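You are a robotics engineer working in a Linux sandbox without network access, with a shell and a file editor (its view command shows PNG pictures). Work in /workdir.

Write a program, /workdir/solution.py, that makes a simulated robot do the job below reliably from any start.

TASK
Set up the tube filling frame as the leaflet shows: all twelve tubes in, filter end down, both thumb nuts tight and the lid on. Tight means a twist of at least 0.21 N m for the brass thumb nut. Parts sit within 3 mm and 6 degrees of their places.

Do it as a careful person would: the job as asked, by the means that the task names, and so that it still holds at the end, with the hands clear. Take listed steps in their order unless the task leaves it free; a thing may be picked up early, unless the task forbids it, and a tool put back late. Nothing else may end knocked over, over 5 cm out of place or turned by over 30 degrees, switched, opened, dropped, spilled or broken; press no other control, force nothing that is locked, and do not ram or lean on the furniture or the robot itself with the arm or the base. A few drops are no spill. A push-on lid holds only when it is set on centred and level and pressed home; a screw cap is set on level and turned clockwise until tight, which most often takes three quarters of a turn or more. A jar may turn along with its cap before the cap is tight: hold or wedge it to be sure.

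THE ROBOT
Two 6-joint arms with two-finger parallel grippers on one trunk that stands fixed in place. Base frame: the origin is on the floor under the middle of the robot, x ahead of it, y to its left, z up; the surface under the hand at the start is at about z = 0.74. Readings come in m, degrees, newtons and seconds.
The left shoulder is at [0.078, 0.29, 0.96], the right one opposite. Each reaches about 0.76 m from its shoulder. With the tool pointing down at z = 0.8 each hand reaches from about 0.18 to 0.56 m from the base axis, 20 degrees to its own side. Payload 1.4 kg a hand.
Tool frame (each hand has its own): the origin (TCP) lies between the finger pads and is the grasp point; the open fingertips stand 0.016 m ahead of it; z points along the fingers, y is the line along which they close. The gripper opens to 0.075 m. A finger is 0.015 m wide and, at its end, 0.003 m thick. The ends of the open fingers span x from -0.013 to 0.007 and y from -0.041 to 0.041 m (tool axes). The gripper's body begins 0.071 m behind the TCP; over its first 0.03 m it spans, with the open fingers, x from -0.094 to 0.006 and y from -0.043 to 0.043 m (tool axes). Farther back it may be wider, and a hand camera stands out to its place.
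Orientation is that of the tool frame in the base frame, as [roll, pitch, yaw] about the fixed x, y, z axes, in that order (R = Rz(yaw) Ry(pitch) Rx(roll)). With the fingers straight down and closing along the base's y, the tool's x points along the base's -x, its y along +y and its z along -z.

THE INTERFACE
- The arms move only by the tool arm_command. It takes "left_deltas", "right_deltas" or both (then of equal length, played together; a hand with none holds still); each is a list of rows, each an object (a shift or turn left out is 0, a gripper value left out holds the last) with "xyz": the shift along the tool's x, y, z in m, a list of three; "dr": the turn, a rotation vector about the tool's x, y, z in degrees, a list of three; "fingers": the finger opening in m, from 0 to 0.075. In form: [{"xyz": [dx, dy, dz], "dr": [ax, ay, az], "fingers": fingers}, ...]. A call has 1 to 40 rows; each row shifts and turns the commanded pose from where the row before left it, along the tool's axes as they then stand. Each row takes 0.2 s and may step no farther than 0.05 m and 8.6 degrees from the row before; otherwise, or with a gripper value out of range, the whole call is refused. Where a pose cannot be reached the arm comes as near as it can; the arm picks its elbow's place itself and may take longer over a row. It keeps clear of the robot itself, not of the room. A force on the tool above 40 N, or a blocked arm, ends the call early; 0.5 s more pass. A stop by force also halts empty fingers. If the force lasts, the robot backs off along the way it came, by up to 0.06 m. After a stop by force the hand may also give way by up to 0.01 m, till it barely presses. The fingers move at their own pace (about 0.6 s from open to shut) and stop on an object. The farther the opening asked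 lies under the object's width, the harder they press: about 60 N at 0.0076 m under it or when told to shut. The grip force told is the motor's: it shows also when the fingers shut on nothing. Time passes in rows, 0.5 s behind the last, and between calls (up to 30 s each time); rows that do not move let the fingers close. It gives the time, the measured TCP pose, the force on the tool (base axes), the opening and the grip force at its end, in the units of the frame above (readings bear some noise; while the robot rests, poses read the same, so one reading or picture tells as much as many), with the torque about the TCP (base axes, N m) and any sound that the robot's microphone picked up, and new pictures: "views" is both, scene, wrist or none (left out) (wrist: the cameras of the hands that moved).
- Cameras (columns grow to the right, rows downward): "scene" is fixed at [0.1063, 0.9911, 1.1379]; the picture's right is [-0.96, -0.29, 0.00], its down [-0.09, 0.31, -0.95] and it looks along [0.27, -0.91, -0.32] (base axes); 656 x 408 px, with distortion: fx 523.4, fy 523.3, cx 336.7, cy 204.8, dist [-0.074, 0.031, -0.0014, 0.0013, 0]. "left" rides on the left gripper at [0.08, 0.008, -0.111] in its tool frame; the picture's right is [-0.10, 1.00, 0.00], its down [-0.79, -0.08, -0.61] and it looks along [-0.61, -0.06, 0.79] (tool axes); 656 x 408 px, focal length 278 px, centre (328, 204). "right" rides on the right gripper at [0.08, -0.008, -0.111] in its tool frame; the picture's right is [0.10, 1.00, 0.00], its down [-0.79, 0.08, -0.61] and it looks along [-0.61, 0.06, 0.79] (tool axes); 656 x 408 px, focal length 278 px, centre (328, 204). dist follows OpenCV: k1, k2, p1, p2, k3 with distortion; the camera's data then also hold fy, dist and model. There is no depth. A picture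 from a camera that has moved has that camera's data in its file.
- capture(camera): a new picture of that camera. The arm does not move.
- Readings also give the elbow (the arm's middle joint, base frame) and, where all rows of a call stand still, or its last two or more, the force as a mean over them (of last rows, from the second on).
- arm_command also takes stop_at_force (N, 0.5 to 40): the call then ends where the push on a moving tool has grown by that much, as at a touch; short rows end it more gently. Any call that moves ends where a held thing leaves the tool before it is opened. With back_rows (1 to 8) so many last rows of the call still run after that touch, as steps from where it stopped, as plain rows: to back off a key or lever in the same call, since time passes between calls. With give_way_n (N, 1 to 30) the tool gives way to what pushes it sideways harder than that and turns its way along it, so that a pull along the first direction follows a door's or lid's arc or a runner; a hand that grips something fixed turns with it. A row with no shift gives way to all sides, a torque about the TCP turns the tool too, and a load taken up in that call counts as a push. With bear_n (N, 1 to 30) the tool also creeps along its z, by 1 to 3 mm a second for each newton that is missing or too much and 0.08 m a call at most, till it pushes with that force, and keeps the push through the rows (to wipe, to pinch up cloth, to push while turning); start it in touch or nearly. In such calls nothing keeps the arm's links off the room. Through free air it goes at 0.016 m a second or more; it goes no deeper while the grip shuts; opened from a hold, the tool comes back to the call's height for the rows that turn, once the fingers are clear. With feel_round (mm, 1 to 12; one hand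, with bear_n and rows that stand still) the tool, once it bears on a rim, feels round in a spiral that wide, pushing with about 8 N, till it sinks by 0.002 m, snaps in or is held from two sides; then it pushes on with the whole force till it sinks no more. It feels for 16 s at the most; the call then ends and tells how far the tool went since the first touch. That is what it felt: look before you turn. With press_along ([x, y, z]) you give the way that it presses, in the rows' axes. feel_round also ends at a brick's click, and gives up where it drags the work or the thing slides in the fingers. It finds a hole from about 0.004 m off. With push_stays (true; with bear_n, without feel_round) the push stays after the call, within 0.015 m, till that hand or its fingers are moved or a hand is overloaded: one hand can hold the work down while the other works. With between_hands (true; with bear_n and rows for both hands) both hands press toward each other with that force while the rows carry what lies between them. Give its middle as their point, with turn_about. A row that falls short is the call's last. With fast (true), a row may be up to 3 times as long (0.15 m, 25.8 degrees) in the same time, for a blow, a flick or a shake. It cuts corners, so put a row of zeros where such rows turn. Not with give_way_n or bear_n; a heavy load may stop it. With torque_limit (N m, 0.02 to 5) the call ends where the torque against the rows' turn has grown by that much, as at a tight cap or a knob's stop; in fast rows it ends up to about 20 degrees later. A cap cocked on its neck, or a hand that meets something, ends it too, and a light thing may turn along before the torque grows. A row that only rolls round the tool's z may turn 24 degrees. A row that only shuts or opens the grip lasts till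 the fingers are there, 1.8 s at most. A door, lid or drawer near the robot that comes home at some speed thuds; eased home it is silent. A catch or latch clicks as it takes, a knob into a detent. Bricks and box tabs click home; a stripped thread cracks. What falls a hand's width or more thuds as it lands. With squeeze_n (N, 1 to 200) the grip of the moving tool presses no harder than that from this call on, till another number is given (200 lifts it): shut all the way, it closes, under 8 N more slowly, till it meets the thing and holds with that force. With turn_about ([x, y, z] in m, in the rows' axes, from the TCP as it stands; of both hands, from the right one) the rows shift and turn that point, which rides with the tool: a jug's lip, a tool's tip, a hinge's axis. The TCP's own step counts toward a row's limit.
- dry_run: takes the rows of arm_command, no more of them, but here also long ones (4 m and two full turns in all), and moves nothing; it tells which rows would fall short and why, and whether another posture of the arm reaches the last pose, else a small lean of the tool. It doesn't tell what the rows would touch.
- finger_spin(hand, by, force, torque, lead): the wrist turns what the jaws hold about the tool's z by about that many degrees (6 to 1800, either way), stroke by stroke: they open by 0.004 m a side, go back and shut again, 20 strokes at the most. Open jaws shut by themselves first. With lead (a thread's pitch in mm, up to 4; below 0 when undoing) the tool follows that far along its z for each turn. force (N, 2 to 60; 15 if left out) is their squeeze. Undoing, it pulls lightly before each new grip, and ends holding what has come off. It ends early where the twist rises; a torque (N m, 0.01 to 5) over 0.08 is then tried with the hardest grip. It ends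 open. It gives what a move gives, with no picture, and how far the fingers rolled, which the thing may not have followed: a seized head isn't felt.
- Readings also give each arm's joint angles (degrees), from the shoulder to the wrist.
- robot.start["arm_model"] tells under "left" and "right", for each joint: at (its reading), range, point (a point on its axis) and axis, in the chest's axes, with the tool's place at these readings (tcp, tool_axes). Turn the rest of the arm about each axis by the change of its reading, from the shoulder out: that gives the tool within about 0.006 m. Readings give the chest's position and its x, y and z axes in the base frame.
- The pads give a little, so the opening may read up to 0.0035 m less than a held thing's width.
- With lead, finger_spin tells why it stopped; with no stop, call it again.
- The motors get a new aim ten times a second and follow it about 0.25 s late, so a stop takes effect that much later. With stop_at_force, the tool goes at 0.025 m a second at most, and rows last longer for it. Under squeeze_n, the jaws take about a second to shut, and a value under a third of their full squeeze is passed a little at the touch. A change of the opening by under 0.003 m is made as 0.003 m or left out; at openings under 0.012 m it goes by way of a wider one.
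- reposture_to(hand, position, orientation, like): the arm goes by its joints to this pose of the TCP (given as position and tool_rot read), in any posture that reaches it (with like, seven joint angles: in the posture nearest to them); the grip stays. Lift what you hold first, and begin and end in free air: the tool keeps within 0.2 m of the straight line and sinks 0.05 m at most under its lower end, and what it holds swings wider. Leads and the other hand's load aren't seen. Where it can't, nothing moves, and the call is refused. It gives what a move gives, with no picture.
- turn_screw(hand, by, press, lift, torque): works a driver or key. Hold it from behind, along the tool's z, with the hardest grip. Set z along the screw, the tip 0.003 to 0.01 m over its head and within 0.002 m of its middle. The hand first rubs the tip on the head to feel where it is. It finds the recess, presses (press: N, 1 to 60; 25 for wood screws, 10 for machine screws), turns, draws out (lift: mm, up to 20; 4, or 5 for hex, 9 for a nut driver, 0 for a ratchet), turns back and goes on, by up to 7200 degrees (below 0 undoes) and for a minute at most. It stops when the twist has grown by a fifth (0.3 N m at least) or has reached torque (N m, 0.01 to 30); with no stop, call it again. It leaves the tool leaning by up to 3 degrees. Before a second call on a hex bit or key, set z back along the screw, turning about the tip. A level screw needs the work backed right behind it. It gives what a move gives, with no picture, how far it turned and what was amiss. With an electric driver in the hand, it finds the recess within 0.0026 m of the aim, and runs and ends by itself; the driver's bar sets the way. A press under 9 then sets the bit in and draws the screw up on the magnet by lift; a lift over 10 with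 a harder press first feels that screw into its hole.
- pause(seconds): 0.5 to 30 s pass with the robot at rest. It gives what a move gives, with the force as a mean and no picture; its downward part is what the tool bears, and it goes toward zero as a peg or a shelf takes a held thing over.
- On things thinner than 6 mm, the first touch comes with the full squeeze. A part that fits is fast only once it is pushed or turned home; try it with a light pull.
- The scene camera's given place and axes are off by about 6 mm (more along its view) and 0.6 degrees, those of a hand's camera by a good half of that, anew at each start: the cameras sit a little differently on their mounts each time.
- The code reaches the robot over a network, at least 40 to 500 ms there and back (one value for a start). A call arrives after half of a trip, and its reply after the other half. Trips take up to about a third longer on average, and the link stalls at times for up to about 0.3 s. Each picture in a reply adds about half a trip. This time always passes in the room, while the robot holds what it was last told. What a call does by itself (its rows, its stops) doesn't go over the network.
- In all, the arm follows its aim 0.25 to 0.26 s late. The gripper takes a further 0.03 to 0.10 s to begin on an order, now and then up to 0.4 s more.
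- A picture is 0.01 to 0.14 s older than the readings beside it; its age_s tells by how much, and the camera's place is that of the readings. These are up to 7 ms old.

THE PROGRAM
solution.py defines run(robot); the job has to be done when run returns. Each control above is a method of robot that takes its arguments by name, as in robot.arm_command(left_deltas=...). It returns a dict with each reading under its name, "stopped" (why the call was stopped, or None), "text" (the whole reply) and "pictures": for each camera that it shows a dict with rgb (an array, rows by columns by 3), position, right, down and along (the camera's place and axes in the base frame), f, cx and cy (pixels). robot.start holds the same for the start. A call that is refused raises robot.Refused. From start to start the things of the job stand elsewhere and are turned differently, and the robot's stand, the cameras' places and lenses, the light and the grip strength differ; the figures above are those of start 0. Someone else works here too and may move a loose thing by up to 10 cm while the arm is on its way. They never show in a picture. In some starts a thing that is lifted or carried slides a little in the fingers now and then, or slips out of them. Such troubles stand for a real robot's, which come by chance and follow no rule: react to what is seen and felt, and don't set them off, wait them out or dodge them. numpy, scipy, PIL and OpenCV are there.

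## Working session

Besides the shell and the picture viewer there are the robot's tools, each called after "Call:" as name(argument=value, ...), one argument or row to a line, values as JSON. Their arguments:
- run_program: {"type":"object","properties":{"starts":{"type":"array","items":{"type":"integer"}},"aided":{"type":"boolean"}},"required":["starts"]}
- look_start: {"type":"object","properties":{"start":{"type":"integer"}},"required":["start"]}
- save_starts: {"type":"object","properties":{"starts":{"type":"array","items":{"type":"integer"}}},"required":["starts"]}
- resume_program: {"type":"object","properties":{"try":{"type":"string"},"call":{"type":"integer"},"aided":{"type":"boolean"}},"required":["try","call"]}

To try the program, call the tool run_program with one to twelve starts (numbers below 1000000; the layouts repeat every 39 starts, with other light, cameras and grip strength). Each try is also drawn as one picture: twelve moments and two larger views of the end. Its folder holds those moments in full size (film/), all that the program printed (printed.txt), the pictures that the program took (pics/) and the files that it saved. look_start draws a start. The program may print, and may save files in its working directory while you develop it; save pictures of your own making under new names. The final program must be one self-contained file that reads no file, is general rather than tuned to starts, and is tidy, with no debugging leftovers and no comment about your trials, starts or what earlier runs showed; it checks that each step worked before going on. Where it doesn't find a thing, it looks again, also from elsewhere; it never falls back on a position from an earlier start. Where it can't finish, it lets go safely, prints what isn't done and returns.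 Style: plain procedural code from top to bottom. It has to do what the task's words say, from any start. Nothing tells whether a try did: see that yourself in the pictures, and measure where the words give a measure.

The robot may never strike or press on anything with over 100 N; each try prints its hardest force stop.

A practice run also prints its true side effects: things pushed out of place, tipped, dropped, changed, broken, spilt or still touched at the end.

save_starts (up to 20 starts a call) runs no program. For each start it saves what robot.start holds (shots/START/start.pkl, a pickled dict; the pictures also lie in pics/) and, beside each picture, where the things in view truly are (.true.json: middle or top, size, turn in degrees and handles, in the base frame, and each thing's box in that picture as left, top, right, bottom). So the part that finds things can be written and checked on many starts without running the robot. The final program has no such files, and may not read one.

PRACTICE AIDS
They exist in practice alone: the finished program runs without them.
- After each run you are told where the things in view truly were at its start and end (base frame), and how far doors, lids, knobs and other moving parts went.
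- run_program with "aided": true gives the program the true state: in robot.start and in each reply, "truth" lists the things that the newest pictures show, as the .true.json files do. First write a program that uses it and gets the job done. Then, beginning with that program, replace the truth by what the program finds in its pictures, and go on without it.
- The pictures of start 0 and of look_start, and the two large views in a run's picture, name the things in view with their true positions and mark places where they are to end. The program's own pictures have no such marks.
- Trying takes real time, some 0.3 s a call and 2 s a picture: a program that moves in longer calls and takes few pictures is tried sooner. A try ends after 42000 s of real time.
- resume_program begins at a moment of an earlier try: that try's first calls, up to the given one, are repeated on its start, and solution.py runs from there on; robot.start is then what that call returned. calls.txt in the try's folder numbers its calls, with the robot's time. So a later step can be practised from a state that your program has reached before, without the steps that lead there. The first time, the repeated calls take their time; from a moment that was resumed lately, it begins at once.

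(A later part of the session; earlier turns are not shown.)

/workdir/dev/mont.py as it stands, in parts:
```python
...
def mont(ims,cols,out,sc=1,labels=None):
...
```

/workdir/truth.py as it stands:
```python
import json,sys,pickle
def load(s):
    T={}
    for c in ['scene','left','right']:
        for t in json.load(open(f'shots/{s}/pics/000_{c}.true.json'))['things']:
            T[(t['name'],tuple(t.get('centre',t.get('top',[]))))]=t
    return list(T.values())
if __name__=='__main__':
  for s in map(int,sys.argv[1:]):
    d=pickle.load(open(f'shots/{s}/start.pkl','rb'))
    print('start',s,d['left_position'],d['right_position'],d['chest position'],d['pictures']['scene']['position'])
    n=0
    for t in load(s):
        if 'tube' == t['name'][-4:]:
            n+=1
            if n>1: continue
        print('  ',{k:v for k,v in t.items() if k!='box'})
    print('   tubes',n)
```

```bash
cd /workdir && ls -la . dev runs && cat dev/kin.py && cat dev/rob.py
```

```text
.:
total 52
drwxr-xr-x  8 agent agent 4096 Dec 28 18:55 .
drwxr-xr-x 22 root  root  4096 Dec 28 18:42 ..
-rw-r--r--  1 agent agent 1070 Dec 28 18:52 chk.py
drwxr-xr-x  3 agent agent 4096 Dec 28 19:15 dev
drwxr-xr-x  2 agent agent 4096 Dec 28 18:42 pics
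drwxr-xr-x 15 agent agent 4096 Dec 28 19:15 runs
drwxr-xr-x 42 agent agent 4096 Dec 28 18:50 shots
-rw-r--r--  1 agent agent  646 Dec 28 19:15 solution.py
drwxr-xr-x  3 agent agent 4096 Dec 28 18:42 start0
-rw-r--r--  1 agent agent  624 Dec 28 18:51 tab.py
-rw-r--r--  1 agent agent  684 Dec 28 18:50 truth.py
drwxr-xr-x  2 agent agent 4096 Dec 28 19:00 v

dev:
total 172
drwxr-xr-x 3 agent agent  4096 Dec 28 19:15 .
drwxr-xr-x 8 agent agent  4096 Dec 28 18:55 ..
drwxr-xr-x 2 agent agent  4096 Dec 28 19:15 __pycache__
-rw-r--r-- 1 agent agent  7818 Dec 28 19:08 ba.py
-rw-r--r-- 1 agent agent 16028 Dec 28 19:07 ba0.pkl
-rw-r--r-- 1 agent agent 48234 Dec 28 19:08 ba1.pkl
-rw-r--r-- 1 agent agent 48268 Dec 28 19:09 ba2.pkl
-rw-r--r-- 1 agent agent   581 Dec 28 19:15 cal0.pkl
-rw-r--r-- 1 agent agent  1498 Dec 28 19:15 cal0.py
-rw-r--r-- 1 agent agent  2159 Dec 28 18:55 kin.py
-rw-r--r-- 1 agent agent   791 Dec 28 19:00 mont.py
-rw-r--r-- 1 agent agent  2463 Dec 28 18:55 rob.py
-rw-r--r-- 1 agent agent   668 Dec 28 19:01 t1.py
-rw-r--r-- 1 agent agent  1452 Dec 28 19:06 t2.py
-rw-r--r-- 1 agent agent  3139 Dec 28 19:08 t3.py
-rw-r--r-- 1 agent agent  2192 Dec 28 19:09 t4.py
-rw-r--r-- 1 agent agent   897 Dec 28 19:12 t5.py

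runs:
total 60
drwxr-xr-x 15 agent agent 4096 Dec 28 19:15 .
drwxr-xr-x  8 agent agent 4096 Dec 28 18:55 ..
drwxr-xr-x  3 agent agent 4096 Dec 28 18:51 003_start7
drwxr-xr-x  4 agent agent 4096 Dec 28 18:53 004_start0
drwxr-xr-x  4 agent agent 4096 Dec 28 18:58 005_start0
drwxr-xr-x  4 agent agent 4096 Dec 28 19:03 006_start0
drwxr-xr-x  4 agent agent 4096 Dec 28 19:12 007_start41
drwxr-xr-x  4 agent agent 4096 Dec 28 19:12 007_start43
drwxr-xr-x  4 agent agent 4096 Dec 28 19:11 007_start44
drwxr-xr-x  4 agent agent 4096 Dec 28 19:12 007_start53
drwxr-xr-x  4 agent agent 4096 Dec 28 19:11 007_start65
drwxr-xr-x  4 agent agent 4096 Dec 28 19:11 007_start68
drwxr-xr-x  4 agent agent 4096 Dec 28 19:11 007_start70
drwxr-xr-x  4 agent agent 4096 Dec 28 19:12 007_start75
drwxr-xr-x  4 agent agent 4096 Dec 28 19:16 008_start0
import numpy as np
from scipy.spatial.transform import Rotation as Ro
SIDE={'left':1,'right':-1}
def rx(a): c,s=np.cos(a),np.sin(a); return np.array([[1,0,0],[0,c,-s],[0,s,c]])
def ry(a): c,s=np.cos(a),np.sin(a); return np.array([[c,0,s],[0,1,0],[-s,0,c]])
def rz(a): c,s=np.cos(a),np.sin(a); return np.array([[c,-s,0],[s,c,0],[0,0,1]])
def T(R=np.eye(3),p=(0,0,0)):
    M=np.eye(4);M[:3,:3]=R;M[:3,3]=p;return M
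def inv(M): return T(M[:3,:3].T,-M[:3,:3].T@M[:3,3])
def rv(R): return Ro.from_matrix(R[:3,:3]).as_rotvec()
def ex(v): return Ro.from_rotvec(v).as_matrix()
rad=np.radians;deg=np.degrees
LO=rad([-140,-88,14,-88,-88,-118]);HI=rad([140,118,175,88,88,118])
def joints(h,a):
    s=SIDE[h];return rad([-s*a[0],a[1],a[3],a[4],-s*(a[5]-90),-s*a[6]])
def frames(h,q):
    F=[T(rz(q[0]),(0.06,0.3*SIDE[h],0.96))]
    for M in (T(ry(q[1]),(0.02,0,0)),T(ry(q[2]),(0,0,0.264)),T(ry(q[3]),(-0.06,0,0.245)),T(rx(q[4]),(0,0,0.074)),T(rz(q[5])),T(p=(0.044,0,0.1663))):
        F.append(F[-1]@M)
    return F
def fk(h,q): return frames(h,q)[-1]
def ik(h,M):
    R=M[:3,:3];w=M[:3,3]-R@[0.044,0,0.1663]-[0.06,0.3*SIDE[h],0.96]
    a=np.arctan2(w[1],w[0]);Q=rz(-a)@R
    b=-np.arcsin(Q[1,2]);phi=np.arctan2(Q[0,2],Q[2,2])%(2*np.pi);c=np.arctan2(Q[1,0],Q[1,1])
    r=np.hypot(w[0],w[1])-0.02-0.074*np.sin(phi);z=w[2]-0.074*np.cos(phi)
    l1,l2=0.264,np.hypot(0.06,0.245);k=(r*r+z*z-l1*l1-l2*l2)/(2*l1*l2)
    if abs(k)>1: return None
    e=np.arccos(k);q2=np.arctan2(r,z)-np.arctan2(l2*np.sin(e),l1+l2*k);q4=e+np.arctan2(0.06,0.245)
    return np.array([a,q2,q4,phi-q2-q4,b,c])
def ok(h,M,m=2):
    q=ik(h,M);return q is not None and (q>LO+rad(m)).all() and (q<HI-rad(m)).all()
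def pose(r,h): return T(Ro.from_euler('xyz',r[h+'_tool_rot'],degrees=True).as_matrix(),r[h+'_position'])
def campose(p): return T(np.array([p['right'],p['down'],p['along']]).T,p['position'])
def down(yaw,tilt=0,side=0): return rz(rad(yaw))@ry(rad(180-tilt))@rx(rad(side))
CAM={h:T(np.array([[-0.0975*s,0.9952,0],[-0.787,-0.0771*s,-0.612],[-0.609,-0.0597*s,0.791]]).T,(0.0803,0.008*s,-0.1111)) for h,s in SIDE.items()}
for h in CAM: CAM[h][:3,:3]=Ro.from_matrix(CAM[h][:3,:3]).as_matrix()
from kin import *
import pickle,cv2
class Rob:
    def __init__(s,robot):
        s.r=robot;s.last=robot.start;s.cmd={h:pose(robot.start,h) for h in SIDE};s.log=[];s.n=0
    def rec(s,r,**k):
        e={a:b for a,b in r.items() if a not in('pictures','arm_model')};e.update(k);e['cmd']={h:s.cmd[h].copy() for h in SIDE};e['pics']={}
        for c,p in r.get('pictures',{}).items():
            f=f'p{s.n:03d}_{c}.png';cv2.imwrite(f,p['rgb'][...,::-1]);e['pics'][c]=dict({a:b for a,b in p.items() if a!='rgb'},file=f);s.n+=1
        s.log.append(e);pickle.dump(s.log,open('log.pkl','wb'))
        if 'left_position' in r: s.last=r
        if r['stopped']: print('stopped',r['stopped'])
        return r
    def rows(s,h,path):
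        out=[];A=s.cmd[h]
        for B in path:
            D=inv(A)@B;out.append({'xyz':D[:3,3].tolist(),'dr':deg(rv(D)).tolist()});A=B
        s.cmd[h]=A;return out
    def jpath(s,h,M,v=0.04):
        a,b=ik(h,s.cmd[h]),ik(h,M)
        n=1
        while 1:
            P=[fk(h,a+(b-a)*i/n) for i in range(n+1)]
            if all(np.linalg.norm(B[:3,3]-A[:3,3])<v and np.linalg.norm(rv(inv(A)@B))<rad(8) for A,B in zip(P,P[1:])): return P[1:]
            n+=1
    def lpath(s,h,M,v=0.04):
        A=s.cmd[h];d=M[:3,3]-A[:3,3];w=rv(inv(A)@M);n=int(max(np.linalg.norm(d)/v,np.linalg.norm(w)/rad(8)))+1
        return [T(A[:3,:3]@ex(w*i/n),A[:3,3]+d*i/n) for i in range(1,n+1)]
    def go(s,h,M,v=0.04,lin=False,fingers=None,still=1,tag='',**k):
        rows=s.rows(h,(s.lpath if lin else s.jpath)(h,M,v))+[{'xyz':[0,0,0]}]*still
        if fingers is not None: rows[0]=dict(rows[0],fingers=fingers)
        while len(rows)>40:
            s.r.arm_command(**{h+'_deltas':rows[:40]});rows=rows[40:]
        return s.rec(s.r.arm_command(**{h+'_deltas':rows},**k),hand=h,tag=tag)
    def grip(s,h,f,n=3,tag='',**k):
        return s.rec(s.r.arm_command(**{h+'_deltas':[{'fingers':f}]+[{'xyz':[0,0,0]}]*n},**k),hand=h,tag=tag)
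    def show(s,h,t=''):
        r=s.last;D=inv(s.cmd[h])@pose(r,h)
        print(t,r['time_s'],r[h+'_position'],'err mm',np.round(1e3*(pose(r,h)-s.cmd[h])[:3,3],1),'deg',np.round(deg(rv(D)),1),'F',r[h+'_contact_force'],'q',r[h+'_joint angles'],r[h+'_opening'],r[h+'_finger_force'])
def viewpose(h,target,dist,yaw,tilt,side=0,pix=(328,130)):
    R=down(yaw,tilt,side);C=T(R)@CAM[h];d=np.array([(pix[0]-328)/277.6,(pix[1]-204)/277.6,1]);d/=np.linalg.norm(d)
    return T(R,np.array(target)-dist*C[:3,:3]@d-C[:3,3])
```

```bash
cd /workdir && cat dev/ba.py && cat dev/cal0.py && cat dev/mont.py && cat tab.py
```

```text
from rob import *
from scipy.optimize import least_squares
from scipy.ndimage import map_coordinates
np.set_printoptions(precision=4,suppress=True,linewidth=170)
D0=dict(bl=.135,bw=.04,bt=.015,px=.11,pr=.004,ptop=.151,ptr=.003,pth=.135,
 padl=.128,padw=.028,padt=.008,padr=.0047,padz=.001,padx=.11,
 kl=.128,kw=.028,kt=.03,kr=.0045,kz=.0015,kp=.026,ky=.012,kx=.11,kR=.0047,
 rl=.1,rw=.036,rt=.03,rp=.032,ry=.018,tr=.004,tt=.106,
 sr=.011,sh=.071,si=.0047,
 nr=.015,nh=.026,nz=.015,nn=.009,ni=.0045,
 ll=.09,lw=.028,lt=.008,lr=.009,lh=.026,
 yl=.128,yw=.028,yt=.01,yL=.09,yW=.028,yh=.026,yx=.11,yr=.0047,fr=.0025,fz=.004,fR=.0085,wall=.003)
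def model(k,d):
    if k=='base': return [('box',d['bl'],d['bw'],0,d['bt'])]+[e for s in(-1,1) for e in[('cyl',s*d['px'],0,d['pr'],d['bt'],d['ptop']-.002,0),('ring',s*d['px'],0,d['ptr'],d['ptop'])]]
    if k=='pad': return [('box',d['padl'],d['padw'],0,d['padt'])]+[('ring',s*d['padx'],0,d['padr'],d['padt']-d['padz']) for s in(-1,1)]
    if k=='block': return [('box',d['kl'],d['kw'],0,d['kt'])]+[('ring',s*d['kx'],0,d['kR'],d['kt']-d['kz']) for s in(-1,1)]+[('ring',(i-2.5)*d['kp'],s*d['ky'],d['kr'],d['kt']-d['kz']) for i in range(6) for s in(-1,1)]
    if k=='rack': return [('box',d['rl'],d['rw'],0,d['rt'])]+[('cyl',(i-2.5)*d['rp'],s*d['ry'],d['tr'],d['rt']+.003,d['tt'],0) for i in range(6) for s in(-1,1)]+[('ring',(i-2.5)*d['rp'],s*d['ry'],d['tr'],d['tt']) for i in range(6) for s in(-1,1)]
    if k[:-1]=='sleeve': return [('cyl',0,0,d['sr'],0,d['sh'],1),('ring',0,0,d['si'],d['sh'])]
    if k[:-1]=='nut': return [('cyl',0,0,d['nr'],d['nz'],d['nh'],1),('cyl',0,0,d['nn'],0,d['nz'],2),('ring',0,0,d['ni'],d['nh'])]
    if k=='lid': return [('box',d['ll'],d['lw'],d['lt']-.004,d['lt'],'top'),('cyl',0,0,d['lr'],d['lt'],d['lh'],1)]
    if k=='tray': return [('box',d['yl'],d['yw'],0,d['yt'],'top'),('box',d['yL'],d['yW'],d['yt'],d['yh'],'top')]+[('ring',s*d['yx'],0,d['yr'],d['yt']) for s in(-1,1)]+[('ring',(i-2.5)*d['kp'],s*d['ky'],d['fr'],d['fz']) for i in range(6) for s in(-1,1)]
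def samples(prims,c):
    P=[];Tn=[];V=[]
    def line(a,b,n,v):
        a,b=np.array(a),np.array(b);t=(np.arange(n)+.5)/n;P.append(a+t[:,None]*(b-a));Tn.append(np.tile((b-a)/np.linalg.norm(b-a),(n,1)));V.append(np.full(n,v))
    def circ(x,y,r,z,n,v):
        a=np.arange(n)*2*np.pi/n;u=np.c_[np.cos(a),np.sin(a),0*a];P.append([x,y,z]+r*u);Tn.append(np.c_[-u[:,1],u[:,0],0*a]);V.append(v(u) if callable(v) else np.full(n,v))
    for p in prims:
        if p[0]=='box':
            hx,hy,z0,z1=p[1:5];top=len(p)>5;fx={s:s*c[0]>hx+.01 for s in(-1,1)};fy={s:s*c[1]>hy+.01 for s in(-1,1)}
            for s in(-1,1):
                line((-hx,s*hy,z1),(hx,s*hy,z1),30,True);line((s*hx,-hy,z1),(s*hx,hy,z1),12,True)
                if not top:
                    line((-hx,s*hy,z0),(hx,s*hy,z0),30,fy[s]);line((s*hx,-hy,z0),(s*hx,hy,z0),12,fx[s])
                    for t in(-1,1): line((s*hx,t*hy,z0),(s*hx,t*hy,z1),3,fx[s]!=fy[t])
        elif p[0]=='ring': circ(*p[1:5],12,True)
        else:
            _,x,y,r,z0,z1,caps=p;e=np.array([c[0]-x,c[1]-y]);L=np.linalg.norm(e);a=np.arctan2(e[1],e[0]);b=np.arccos(min(r/L,1))
            for s in(-1,1):
                q=[x+r*np.cos(a+s*b),y+r*np.sin(a+s*b)];line(q+[z0],q+[z1],8,L>r+.02)
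            if caps==1: circ(x,y,r,z1,24,True)
            if caps: circ(x,y,r,z0,24,lambda u:u[:,:2]@e>r+.01)
    return np.vstack(P),np.vstack(Tn),np.concatenate(V)
def hidden(prims,c,P):
    d=c-P;L=np.linalg.norm(d,axis=1);d=d/L[:,None];h=np.zeros(len(P),bool);e=.0006
    for p in prims:
        if p[0]=='box':
            lo=np.array([-p[1]+e,-p[2]+e,p[3]+e]);hi=np.array([p[1]-e,p[2]-e,p[4]-.002 if p[4]-p[3]>.005 else p[4]-e])
            a,b=(lo-P)/d,(hi-P)/d;t0=np.minimum(a,b).max(1);t1=np.maximum(a,b).min(1);h|=(t1>t0)&(t0>0)
        elif p[0]=='cyl':
            o=P[:,:2]-p[1:3];A=(d[:,:2]**2).sum(1)+1e-12;B=(o*d[:,:2]).sum(1);q=B*B-A*((o*o).sum(1)-(p[3]-e)**2);s=np.sqrt(np.maximum(q,0))
            t0=np.maximum((-B-s)/A,(p[4]+e-P[:,2])/d[:,2]);t1=np.minimum((-B+s)/A,(p[5]-e-P[:,2])/d[:,2]);h|=(q>0)&(t1>t0)&(t1>0)
    return h
def proj(C,P,K=(277.6,328,204,0)):
    Q=(P-C[:3,3])@C[:3,:3];x=Q[:,:2]/Q[:,2:];return K[0]*x*(1+K[3]*(x*x).sum(1)[:,None])+[K[1]-.5,K[2]-.5],Q[:,2]
def tp(M,P): return P@M[:3,:3].T+M[:3,3]
def gmask(im,op):
    m=np.zeros(im.shape[:2],np.uint8);w=op*1000
    m[300:,int(150-w*.9):int(505+w*.9)]=1
    for s in(-1,1): cv2.fillPoly(m,[np.int32([[328+s*(w*.9-22),160],[328+s*(w*.9+26),160],[328+s*(w*1.9+115),300],[328+s*(w*.8-22),310]])],1)
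    return m
def scene(C,poses,d,mask,K):
    out=[];M={k:model(k,d) for k in poses}
    for k,X in poses.items():
        P,Tn,V=samples(M[k],tp(inv(X),C[:3,3]));W=tp(X,P);u,z=proj(C,W,K);u2,_=proj(C,tp(X,P+1e-4*Tn),K)
        V=V&(z>.05)&(z<.6)&(u>4).all(1)&(u<[651,403]).all(1)
        V[V]=mask[u[V,1].astype(int),u[V,0].astype(int)]==0
        for j,Y in poses.items():
            if V.any(): V[V]=~hidden(M[j],tp(inv(Y),C[:3,3]),tp(inv(Y),W[V]))
        t=u2-u;n=np.c_[t[:,1],-t[:,0]];n/=np.linalg.norm(n,axis=1)[:,None]+1e-12
        i=np.flatnonzero(V);out.append((k,i,W[i],u[i],n[i]))
    return out
GAM=[2.2]
def search(f,u,n,R):
    s=np.arange(-R-1,R+1.01,.5);t=np.c_[-n[:,1],n[:,0]];pr=0
    for o in(-1,0,1):
        q=(u[:,None]+s[None,:,None]*n[:,None]+o*t[:,None]).astype(np.float32);pr=pr+cv2.remap(f,q[...,0],q[...,1],cv2.INTER_CUBIC,borderMode=cv2.BORDER_REPLICATE)/3
    li=(np.maximum(pr,0)/255)**GAM[0];mid=np.maximum((li[:,2:]+li[:,:-2]).mean(2)/2,1e-4)
    g=np.linalg.norm(pr[:,2:]-pr[:,:-2],axis=2);gl=np.linalg.norm(li[:,2:]-li[:,:-2],axis=2);s=s[1:-1];g0=g;g=gl;pk=(g[:,1:-1]>=g[:,2:])&(g[:,1:-1]>g[:,:-2])
    sc=pk*np.minimum(g0[:,1:-1],30)*np.exp(-.5*(s[1:-1]/(R*.6))**2);j=sc.argmax(1)+1;r=np.arange(len(u));a,b,c=g[r,j-1],g[r,j],g[r,j+1]
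    return s[j]+.25*(a-c)/np.minimum(a-2*b+c,-1e-9),(sc.max(1)>0)&(g0[r,j]>7)
def upd(C,x): return C@T(ex(x[:3]),x[3:])
def coarse(f,C,S,K,rng=7):
    g=cv2.GaussianBlur(f,(0,0),1.2);gx=cv2.Sobel(g,5,1,0)/8;gy=cv2.Sobel(g,5,0,1)/8
    mp=np.array([np.linalg.norm(gx*np.cos(a)+gy*np.sin(a),axis=2) for a in np.arange(8)*np.pi/8]);mx=mp.max(0)+1e-6
    mp=np.minimum(mx,14)*(mp/mx)**8;mp=np.array([cv2.GaussianBlur(cv2.dilate(m,np.ones((3,3))),(0,0),1.5) for m in mp])
    W=np.vstack([s[2] for s in S]);n=np.vstack([s[4] for s in S]);o=np.round(np.arctan2(n[:,1],n[:,0])/np.pi*8).astype(int)%8
    def sc(x):
        u=np.round(proj(upd(C,x),W,K)[0]).astype(int);return mp[o,u[:,1].clip(0,407),u[:,0].clip(0,655)].mean()
    r=np.random.default_rng(0);X=r.normal(size=(2500,6))*np.r_[rad([2.5]*3),[.004]*3]*rng/7
    for it in range(6):
        v=np.array([sc(x) for x in X]);E=X[np.argsort(-v)[:12]];X=np.vstack([E,np.repeat(E,30,0)+r.normal(size=(360,6))*np.r_[rad([.6]*3),[.003]*3]*.75**it])
    return upd(C,X[0])
def refine(f,C,poses,d,mask,K,Rs=(4,3,2,2)):
    for R in Rs:
        S=scene(C,poses,d,mask,K);W=np.vstack([s[2] for s in S]);u=np.vstack([s[3] for s in S]);n=np.vstack([s[4] for s in S]);e,g=search(f,u,n,R)
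        tg=(u*n).sum(1)+e
        x=least_squares(lambda x:np.r_[((proj(upd(C,x),W[g],K)[0]*n[g]).sum(1)-tg[g]),x*[30,30,30,100,100,100]],np.zeros(6),loss='cauchy',f_scale=R*.25,x_scale=1e-3).x;C=upd(C,x)
    return C,(g&(abs(e)<.8)).mean(),len(g)
def draw(im,S,sc=2):
    im=cv2.resize(im,None,fx=sc,fy=sc,interpolation=cv2.INTER_CUBIC)
    for s in S:
        for u in s[3]: cv2.circle(im,tuple(np.int32(((u+.5)*sc-.5)*8)),6,(0,255,0),-1,cv2.LINE_AA,3)
    return im
def load(run):
    out=[]
    for e in pickle.load(open(f'../runs/{run}/log.pkl','rb')):
        for h,p in e['pics'].items():
            if h!='scene': out.append(dict(h=h,e=e,p=p,file=f"../runs/{run}/{p['file']}",tag=e['tag']))
    return out
def planar(x,y,a): return T(rz(a),(x,y,.74))
from ba import *
AX=[2,1,1,1,0,2]
def grav(h,q):
    F=frames(h,q);ms=[(1,(0,0,.13),1.4),(2,(-.05,0,.12),1.0),(3,(0.02,0,.05),.45),(4,(0,0,.03),.4),(5,(0.005,0,.08),.65)]
    t=np.zeros(6)
    for l,p,m in ms:
        w=tp(F[l],np.array(p))
        for j in range(l+1): t[j]+=np.cross(w-F[j][:3,3],[0,0,-9.81*m])@F[j][:3,AX[j]]
    return t
def tool(h,q,x):
    S=T(p=(.06,.3*SIDE[h],.96));return S@T(ex(x[18:21]),x[21:24])@inv(S)@fk(h,q+x[:6]+x[12:18]*grav(h,q))
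def cam(h,q,x): return tool(h,q,x)@CAM[h]@T(ex(x[6:9]),x[9:12])
def toread(h,M,x):
    A=M.copy()
    for _ in range(4):
        q=ik(h,A)
        if q is None: return None
        A=A@inv(tool(h,q,x))@M
    return A
if __name__=='__main__':
    V=[v for r in('005_start0','006_start0') for v in load(r) if v['tag'] not in('fingers','leaf')]
    X,d,KK,Cs,qs,Ss=pickle.load(open('ba2.pkl','rb'));out={}
    sd=np.r_[[.03]*6,[.006]*3,[.003]*3,[.01]*6,[.005]*3,[.01]*3]
    for h in SIDE:
        data=[(ik(h,pose(v['e'],h)),C,S) for v,C,q,S in zip(V,Cs,qs,Ss) if v['h']==h and q>.78]
        def r(y):
            o=[y]
            for q,C,S in data:
                E=inv(C)@cam(h,q,y*sd);o.append(np.linalg.solve(np.linalg.cholesky(S*4+np.diag([1e-3**2]*3+[2e-4**2]*3)),np.r_[rv(E),E[:3,3]]))
            return np.concatenate(o)
        x=least_squares(r,np.zeros(24),loss='soft_l1').x*sd;out[h]=x
        print(h,deg(x[:6]),deg(x[6:9]),x[9:12]*1e3,deg(x[12:18]),deg(x[18:21]),x[21:]*1e3)
    pickle.dump(out,open('cal0.pkl','wb'))
import cv2,sys,numpy as np
def mont(ims,cols,out,sc=1,labels=None):
    ims=[cv2.imread(i) if isinstance(i,str) else i for i in ims]
    ims=[cv2.resize(i,None,fx=sc,fy=sc,interpolation=cv2.INTER_CUBIC if sc>1 else cv2.INTER_AREA) if sc!=1 else i.copy() for i in ims]
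    if labels:
        for i,l in zip(ims,labels): cv2.putText(i,str(l),(4,16),0,0.55,(255,0,255),2)
    H=max(i.shape[0] for i in ims);W=max(i.shape[1] for i in ims)
    ims=[cv2.copyMakeBorder(i,0,H-i.shape[0],0,W-i.shape[1],0) for i in ims]
    while len(ims)%cols: ims.append(ims[0]*0)
    cv2.imwrite(out,np.vstack([np.hstack(ims[i:i+cols]) for i in range(0,len(ims),cols)]))
if __name__=='__main__':
    f=sys.argv[3:];mont(f,int(sys.argv[1]),'/workdir/v/m.png',float(sys.argv[2]),[x.split('/')[-1][:-4] for x in f])
from truth import *
import numpy as np
names=set()
for s in range(40):
    d=pickle.load(open(f'shots/{s}/start.pkl','rb'))
    T=load(s)
    o=f'{s:2d} cam'+str(np.round(d['pictures']['scene']['position'],2))
    tb=[t for t in T if t['name']=='cork-tipped tube']
    for t in T:
        names.add((t['name'],tuple(t['size'])))
        if t['name']!='cork-tipped tube':
            o+=f" | {t['name'].split()[-1]} {t['centre'][0]:.2f} {t['centre'][1]:.2f} {t['yaw']:.0f}"
    c=np.mean([t['centre'] for t in tb],0)
    o+=f" | rack {c[0]:.2f} {c[1]:.2f} {tb[0]['yaw']:.0f} n{len(tb)} z{c[2]:.3f}"
    print(o)
print(names)
```

```bash
cd /workdir && python3 tab.py | cut -c1-260; ls runs/008_start0 start0/pics; cat solution.py
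```

```text
 0 cam[0.11 0.99 1.14] | base 0.39 -0.01 -179 | pad 0.57 0.36 -100 | block 0.45 0.34 -98 | sleeve 0.40 0.16 71 | rack 0.31 0.27 -81 n12 z0.796
 1 cam[0.08 1.3  1.25] | base 0.41 0.12 -12 | pad 0.62 0.27 -90 | block 0.45 0.40 -99 | sleeve 0.43 -0.29 18 | rack 0.31 0.32 -81 n12 z0.796
 2 cam[-0.07  0.94  1.11] | base 0.38 0.16 88 | pad 0.58 0.44 -89 | block 0.50 0.48 -90 | sleeve 0.43 -0.27 -169 | rack 0.34 0.45 -113 n12 z0.796
 3 cam[0.07 1.32 1.27] | base 0.53 0.09 -93 | pad 0.65 0.33 94 | block 0.50 0.41 -79 | sleeve 0.44 0.14 148 | rack 0.35 0.37 -85 n12 z0.796
 4 cam[0.3  0.99 1.27] | base 0.64 0.13 167 | pad 0.73 0.43 -73 | block 0.61 0.44 -90 | sleeve 0.56 -0.03 75 | rack 0.50 0.35 -92 n12 z0.796
 5 cam[-0.24  1.36  1.14] | base 0.53 0.08 -166 | pad 0.66 0.51 90 | block 0.50 0.44 -101 | sleeve 0.43 0.20 -142 | rack 0.37 0.44 -97 n12 z0.796
 6 cam[0.06 0.92 1.08] | base 0.49 -0.17 -90 | pad 0.61 0.31 -93 | block 0.52 0.27 -87 | sleeve 0.37 -0.45 -99 | rack 0.37 0.22 -84 n12 z0.796
 7 cam[-0.07 -0.86  1.24] | base 0.56 -0.04 -2 | pad 0.70 0.21 84 | block 0.55 0.28 -89 | sleeve 0.41 0.07 148 | rack 0.39 0.22 -96 n12 z0.796
 8 cam[-0.2  -1.21  1.35] | base 0.53 -0.07 169 | pad 0.64 0.14 100 | block 0.50 0.45 -101 | sleeve 0.46 -0.21 173 | rack 0.39 0.19 -90 n12 z0.796
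 9 cam[-0.01  0.86  1.24] | base 0.50 0.00 -100 | pad 0.59 0.33 -82 | block 0.45 0.29 -84 | sleeve 0.30 -0.20 42 | rack 0.30 0.30 -84 n12 z0.796
10 cam[0.08 0.88 1.17] | base 0.52 -0.00 -87 | pad 0.66 0.32 101 | block 0.48 0.31 -91 | sleeve 0.44 -0.06 -76 | rack 0.33 0.20 -91 n12 z0.796
11 cam[-0.01 -0.79  1.16] | base 0.52 0.05 -173 | pad 0.61 0.26 -68 | block 0.49 0.37 -90 | sleeve 0.38 -0.23 75 | rack 0.38 0.35 -93 n12 z0.796
12 cam[-0.07 -1.07  1.38] | base 0.57 -0.08 3 | pad 0.72 0.27 -89 | block 0.60 0.23 -101 | sleeve 0.40 0.05 55 | rack 0.47 0.22 -98 n12 z0.796
13 cam[ 0.3  -0.76  1.12] | base 0.47 0.21 11 | pad 0.64 0.47 -92 | block 0.50 0.50 -98 | sleeve 0.67 0.07 93 | rack 0.37 0.45 -75 n12 z0.796
14 cam[-0.94  2.44  1.64] | base 0.59 0.10 -105 | pad 0.78 0.49 137 | block 0.59 0.44 -84 | sleeve 0.51 -0.15 -138 | sleeve 0.70 -0.09 109 | rack 0.47 0.39 -79 n11 z0.796
15 cam[ 0.28 -1.04  1.08] | base 0.42 0.06 19 | pad 0.69 0.28 73 | block 0.44 0.38 92 | sleeve 0.52 -0.10 65 | rack 0.33 0.27 -81 n12 z0.796
16 cam[0.05 1.31 1.34] | base 0.52 0.16 -12 | pad 0.64 0.48 -40 | block 0.47 0.40 -93 | sleeve 0.30 0.10 101 | rack 0.34 0.39 -101 n12 z0.796
17 cam[ 0.04 -0.85  1.07] | base 0.52 -0.11 71 | pad 0.67 0.32 -73 | block 0.54 0.27 -90 | sleeve 0.56 0.10 119 | rack 0.43 0.26 -72 n12 z0.796
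18 cam[-0.21  1.23  1.37] | base 0.57 0.11 -112 | pad 0.56 0.42 111 | block 0.43 0.45 -88 | sleeve 0.26 -0.08 -121 | rack 0.32 0.31 -76 n12 z0.796
19 cam[0.27 0.88 1.26] | base 0.49 0.03 47 | pad 0.63 0.33 -103 | block 0.50 0.33 -98 | sleeve 0.61 -0.17 111 | rack 0.40 0.28 -91 n12 z0.796
20 cam[ 0.18 -0.74  1.18] | base 0.61 0.11 -174 | pad 0.66 0.41 106 | block 0.55 0.21 179 | sleeve 0.42 0.07 -29 | rack 0.47 0.41 -76 n12 z0.796
21 cam[-0.09  0.96  1.12] | base 0.51 0.14 157 | pad 0.61 0.41 -85 | block 0.45 0.44 -80 | sleeve 0.30 -0.04 45 | rack 0.30 0.34 -97 n12 z0.796
22 cam[0.13 1.16 1.38] | base 0.53 0.10 175 | pad 0.75 0.29 -76 | block 0.62 0.33 -80 | sleeve 0.47 -0.06 -36 | rack 0.46 0.28 -105 n12 z0.796
23 cam[ 0.16 -0.95  1.09] | base 0.36 -0.04 172 | pad 0.58 0.26 90 | block 0.46 0.25 -96 | sleeve 0.36 -0.30 100 | rack 0.31 0.19 -89 n12 z0.796
24 cam[-0.09  1.3   1.37] | base 0.55 0.11 -71 | pad 0.64 0.48 -96 | block 0.47 0.49 105 | sleeve 0.39 0.01 174 | rack 0.30 0.31 -77 n12 z0.796
25 cam[ 0.3  -0.13  1.82] | base 0.58 0.19 9 | pad 0.70 0.45 91 | block 0.60 0.40 -87 | sleeve 0.63 0.10 -79 | rack 0.49 0.38 -74 n12 z0.796
26 cam[ 0.02 -0.65  1.07] | base 0.59 0.24 171 | pad 0.72 0.50 62 | block 0.55 0.47 -92 | sleeve 0.58 0.12 46 | rack 0.45 0.44 -93 n12 z0.796
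27 cam[0.   0.94 1.13] | base 0.53 0.07 -10 | pad 0.67 0.40 77 | block 0.56 0.40 -94 | sleeve 0.44 0.19 -9 | rack 0.44 0.35 -81 n12 z0.796
28 cam[-0.12 -1.66  1.54] | base 0.49 -0.06 -75 | pad 0.67 0.27 92 | block 0.50 0.28 -101 | sleeve 0.62 -0.03 -44 | rack 0.36 0.22 -93 n12 z0.796
29 cam[ 0.3  -0.79  1.23] | base 0.41 -0.21 87 | pad 0.63 0.10 90 | block 0.48 0.57 25 | sleeve 0.54 0.16 177 | rack 0.39 0.27 -87 n12 z0.796
30 cam[0.09 0.89 1.22] | base 0.51 -0.00 -100 | pad 0.66 0.27 78 | block 0.52 0.34 -103 | sleeve 0.35 0.01 116 | rack 0.36 0.26 -80 n12 z0.796
31 cam[ 0.25 -0.87  1.19] | base 0.59 0.00 164 | pad 0.76 0.23 -91 | block 0.64 0.27 -93 | sleeve 0.69 -0.29 73 | rack 0.53 0.23 -93 n12 z0.796
32 cam[-0.22 -1.6   1.18] | base 0.57 0.02 -90 | pad 0.72 0.25 -88 | block 0.57 0.34 -100 | sleeve 0.59 -0.28 81 | rack 0.40 0.26 -86 n12 z0.796
33 cam[0.29 1.11 1.16] | base 0.58 0.06 -57 | pad 0.71 0.43 97 | block 0.55 0.44 70 | sleeve 0.65 -0.13 71 | rack 0.39 0.35 -71 n12 z0.796
34 cam[0.22 1.03 1.25] | base 0.51 0.19 26 | pad 0.62 0.48 87 | block 0.50 0.46 -103 | sleeve 0.34 0.27 36 | rack 0.34 0.44 -93 n12 z0.796
35 cam[0.13 1.05 1.08] | base 0.49 0.11 -75 | pad 0.76 0.42 93 | block 0.51 0.46 -84 | sleeve 0.59 -0.14 61 | rack 0.41 0.38 -95 n12 z0.796
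36 cam[0.3  0.96 1.06] | base 0.55 -0.00 -72 | pad 0.78 0.22 -112 | block 0.64 0.34 -84 | sleeve 0.44 -0.04 52 | rack 0.50 0.27 -98 n12 z0.796
37 cam[ 0.17 -1.04  1.19] | base 0.58 -0.07 -128 | pad 0.76 0.20 -96 | block 0.60 0.25 -96 | sleeve 0.41 -0.40 -19 | rack 0.45 0.21 -83 n12 z0.796
38 cam[-0.14 -1.21  1.25] | base 0.56 -0.08 73 | pad 0.71 0.29 -113 | block 0.53 0.35 -92 | sleeve 0.38 -0.06 42 | rack 0.41 0.12 -85 n12 z0.796
39 cam[ 0.06 -0.82  1.07] | base 0.39 -0.01 -179 | pad 0.57 0.36 -100 | block 0.45 0.34 -98 | sleeve 0.40 0.16 71 | rack 0.31 0.27 -81 n12 z0.796
{('red rubber pad', (0.256, 0.056, 0.008)), ('white tube block', (0.256, 0.056, 0.03)), ('black sleeve', (0.022, 0.022, 0.071)), ('filling frame base', (0.27, 0.08, 0.151)), ('cork-tipped tube', (0.008, 0.008, 0.1))}
runs/008_start0:
calls.txt
film
film.png
log.pkl
p000_left.png
p001_left.png
p002_left.png
p003_left.png
p004_left.png
p005_left.png
p006_left.png
p007_left.png
p008_left.png
p009_left.png
p010_left.png
p011_left.png
p012_left.png
p013_left.png
p014_left.png
pics
printed.txt
solution.py

start0/pics:
000_left.json
000_left.png
000_right.json
000_right.png
000_scene.json
000_scene.png
import sys;sys.path.insert(0,'/workdir/dev')
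from cal0 import *
def run(robot):
    R=Rob(robot);X=pickle.load(open('/workdir/dev/cal0.pkl','rb'))
    R.go('left',T(down(-75,30),(0.40,0.22,0.985)),fingers=0.0)
    def shot(M,f):
        R.go('right',M,fingers=f,still=4);R.rec(robot.capture(camera='left'),tag='hand')
    for f in(0.0,0.056):
        for yaw in(0,45,90,135,-45,-85):
            shot(T(down(yaw),(0.42,-0.1,0.93)),f)
    R.go('right',T(down(0),(0.42,-0.1,0.95)))
    for f in(0.0,0.056):
        shot(T(down(90,60),(0.42,-0.0,0.97)),f)
    shot(T(down(0,50),(0.55,-0.15,0.9)),0.0)
    shot(T(down(0,0,50),(0.42,-0.03,0.97)),0.0)
```

View /workdir/start0/pics/000_scene.png

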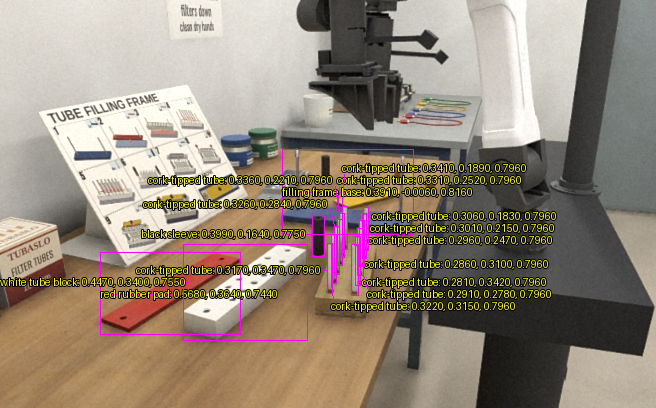

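```bash
cd /workdir/runs/008_start0 && python3 - <<'E'
import cv2,sys
sys.path.insert(0,'/workdir/dev')
from mont import mont
ims=[cv2.imread(f'p{i:03d}_left.png')[0:230,170:490] for i in range(15)]
mont(ims,4,'/workdir/v/m.png',1.4,list(range(15)))
E
```

```text
(no output)
```

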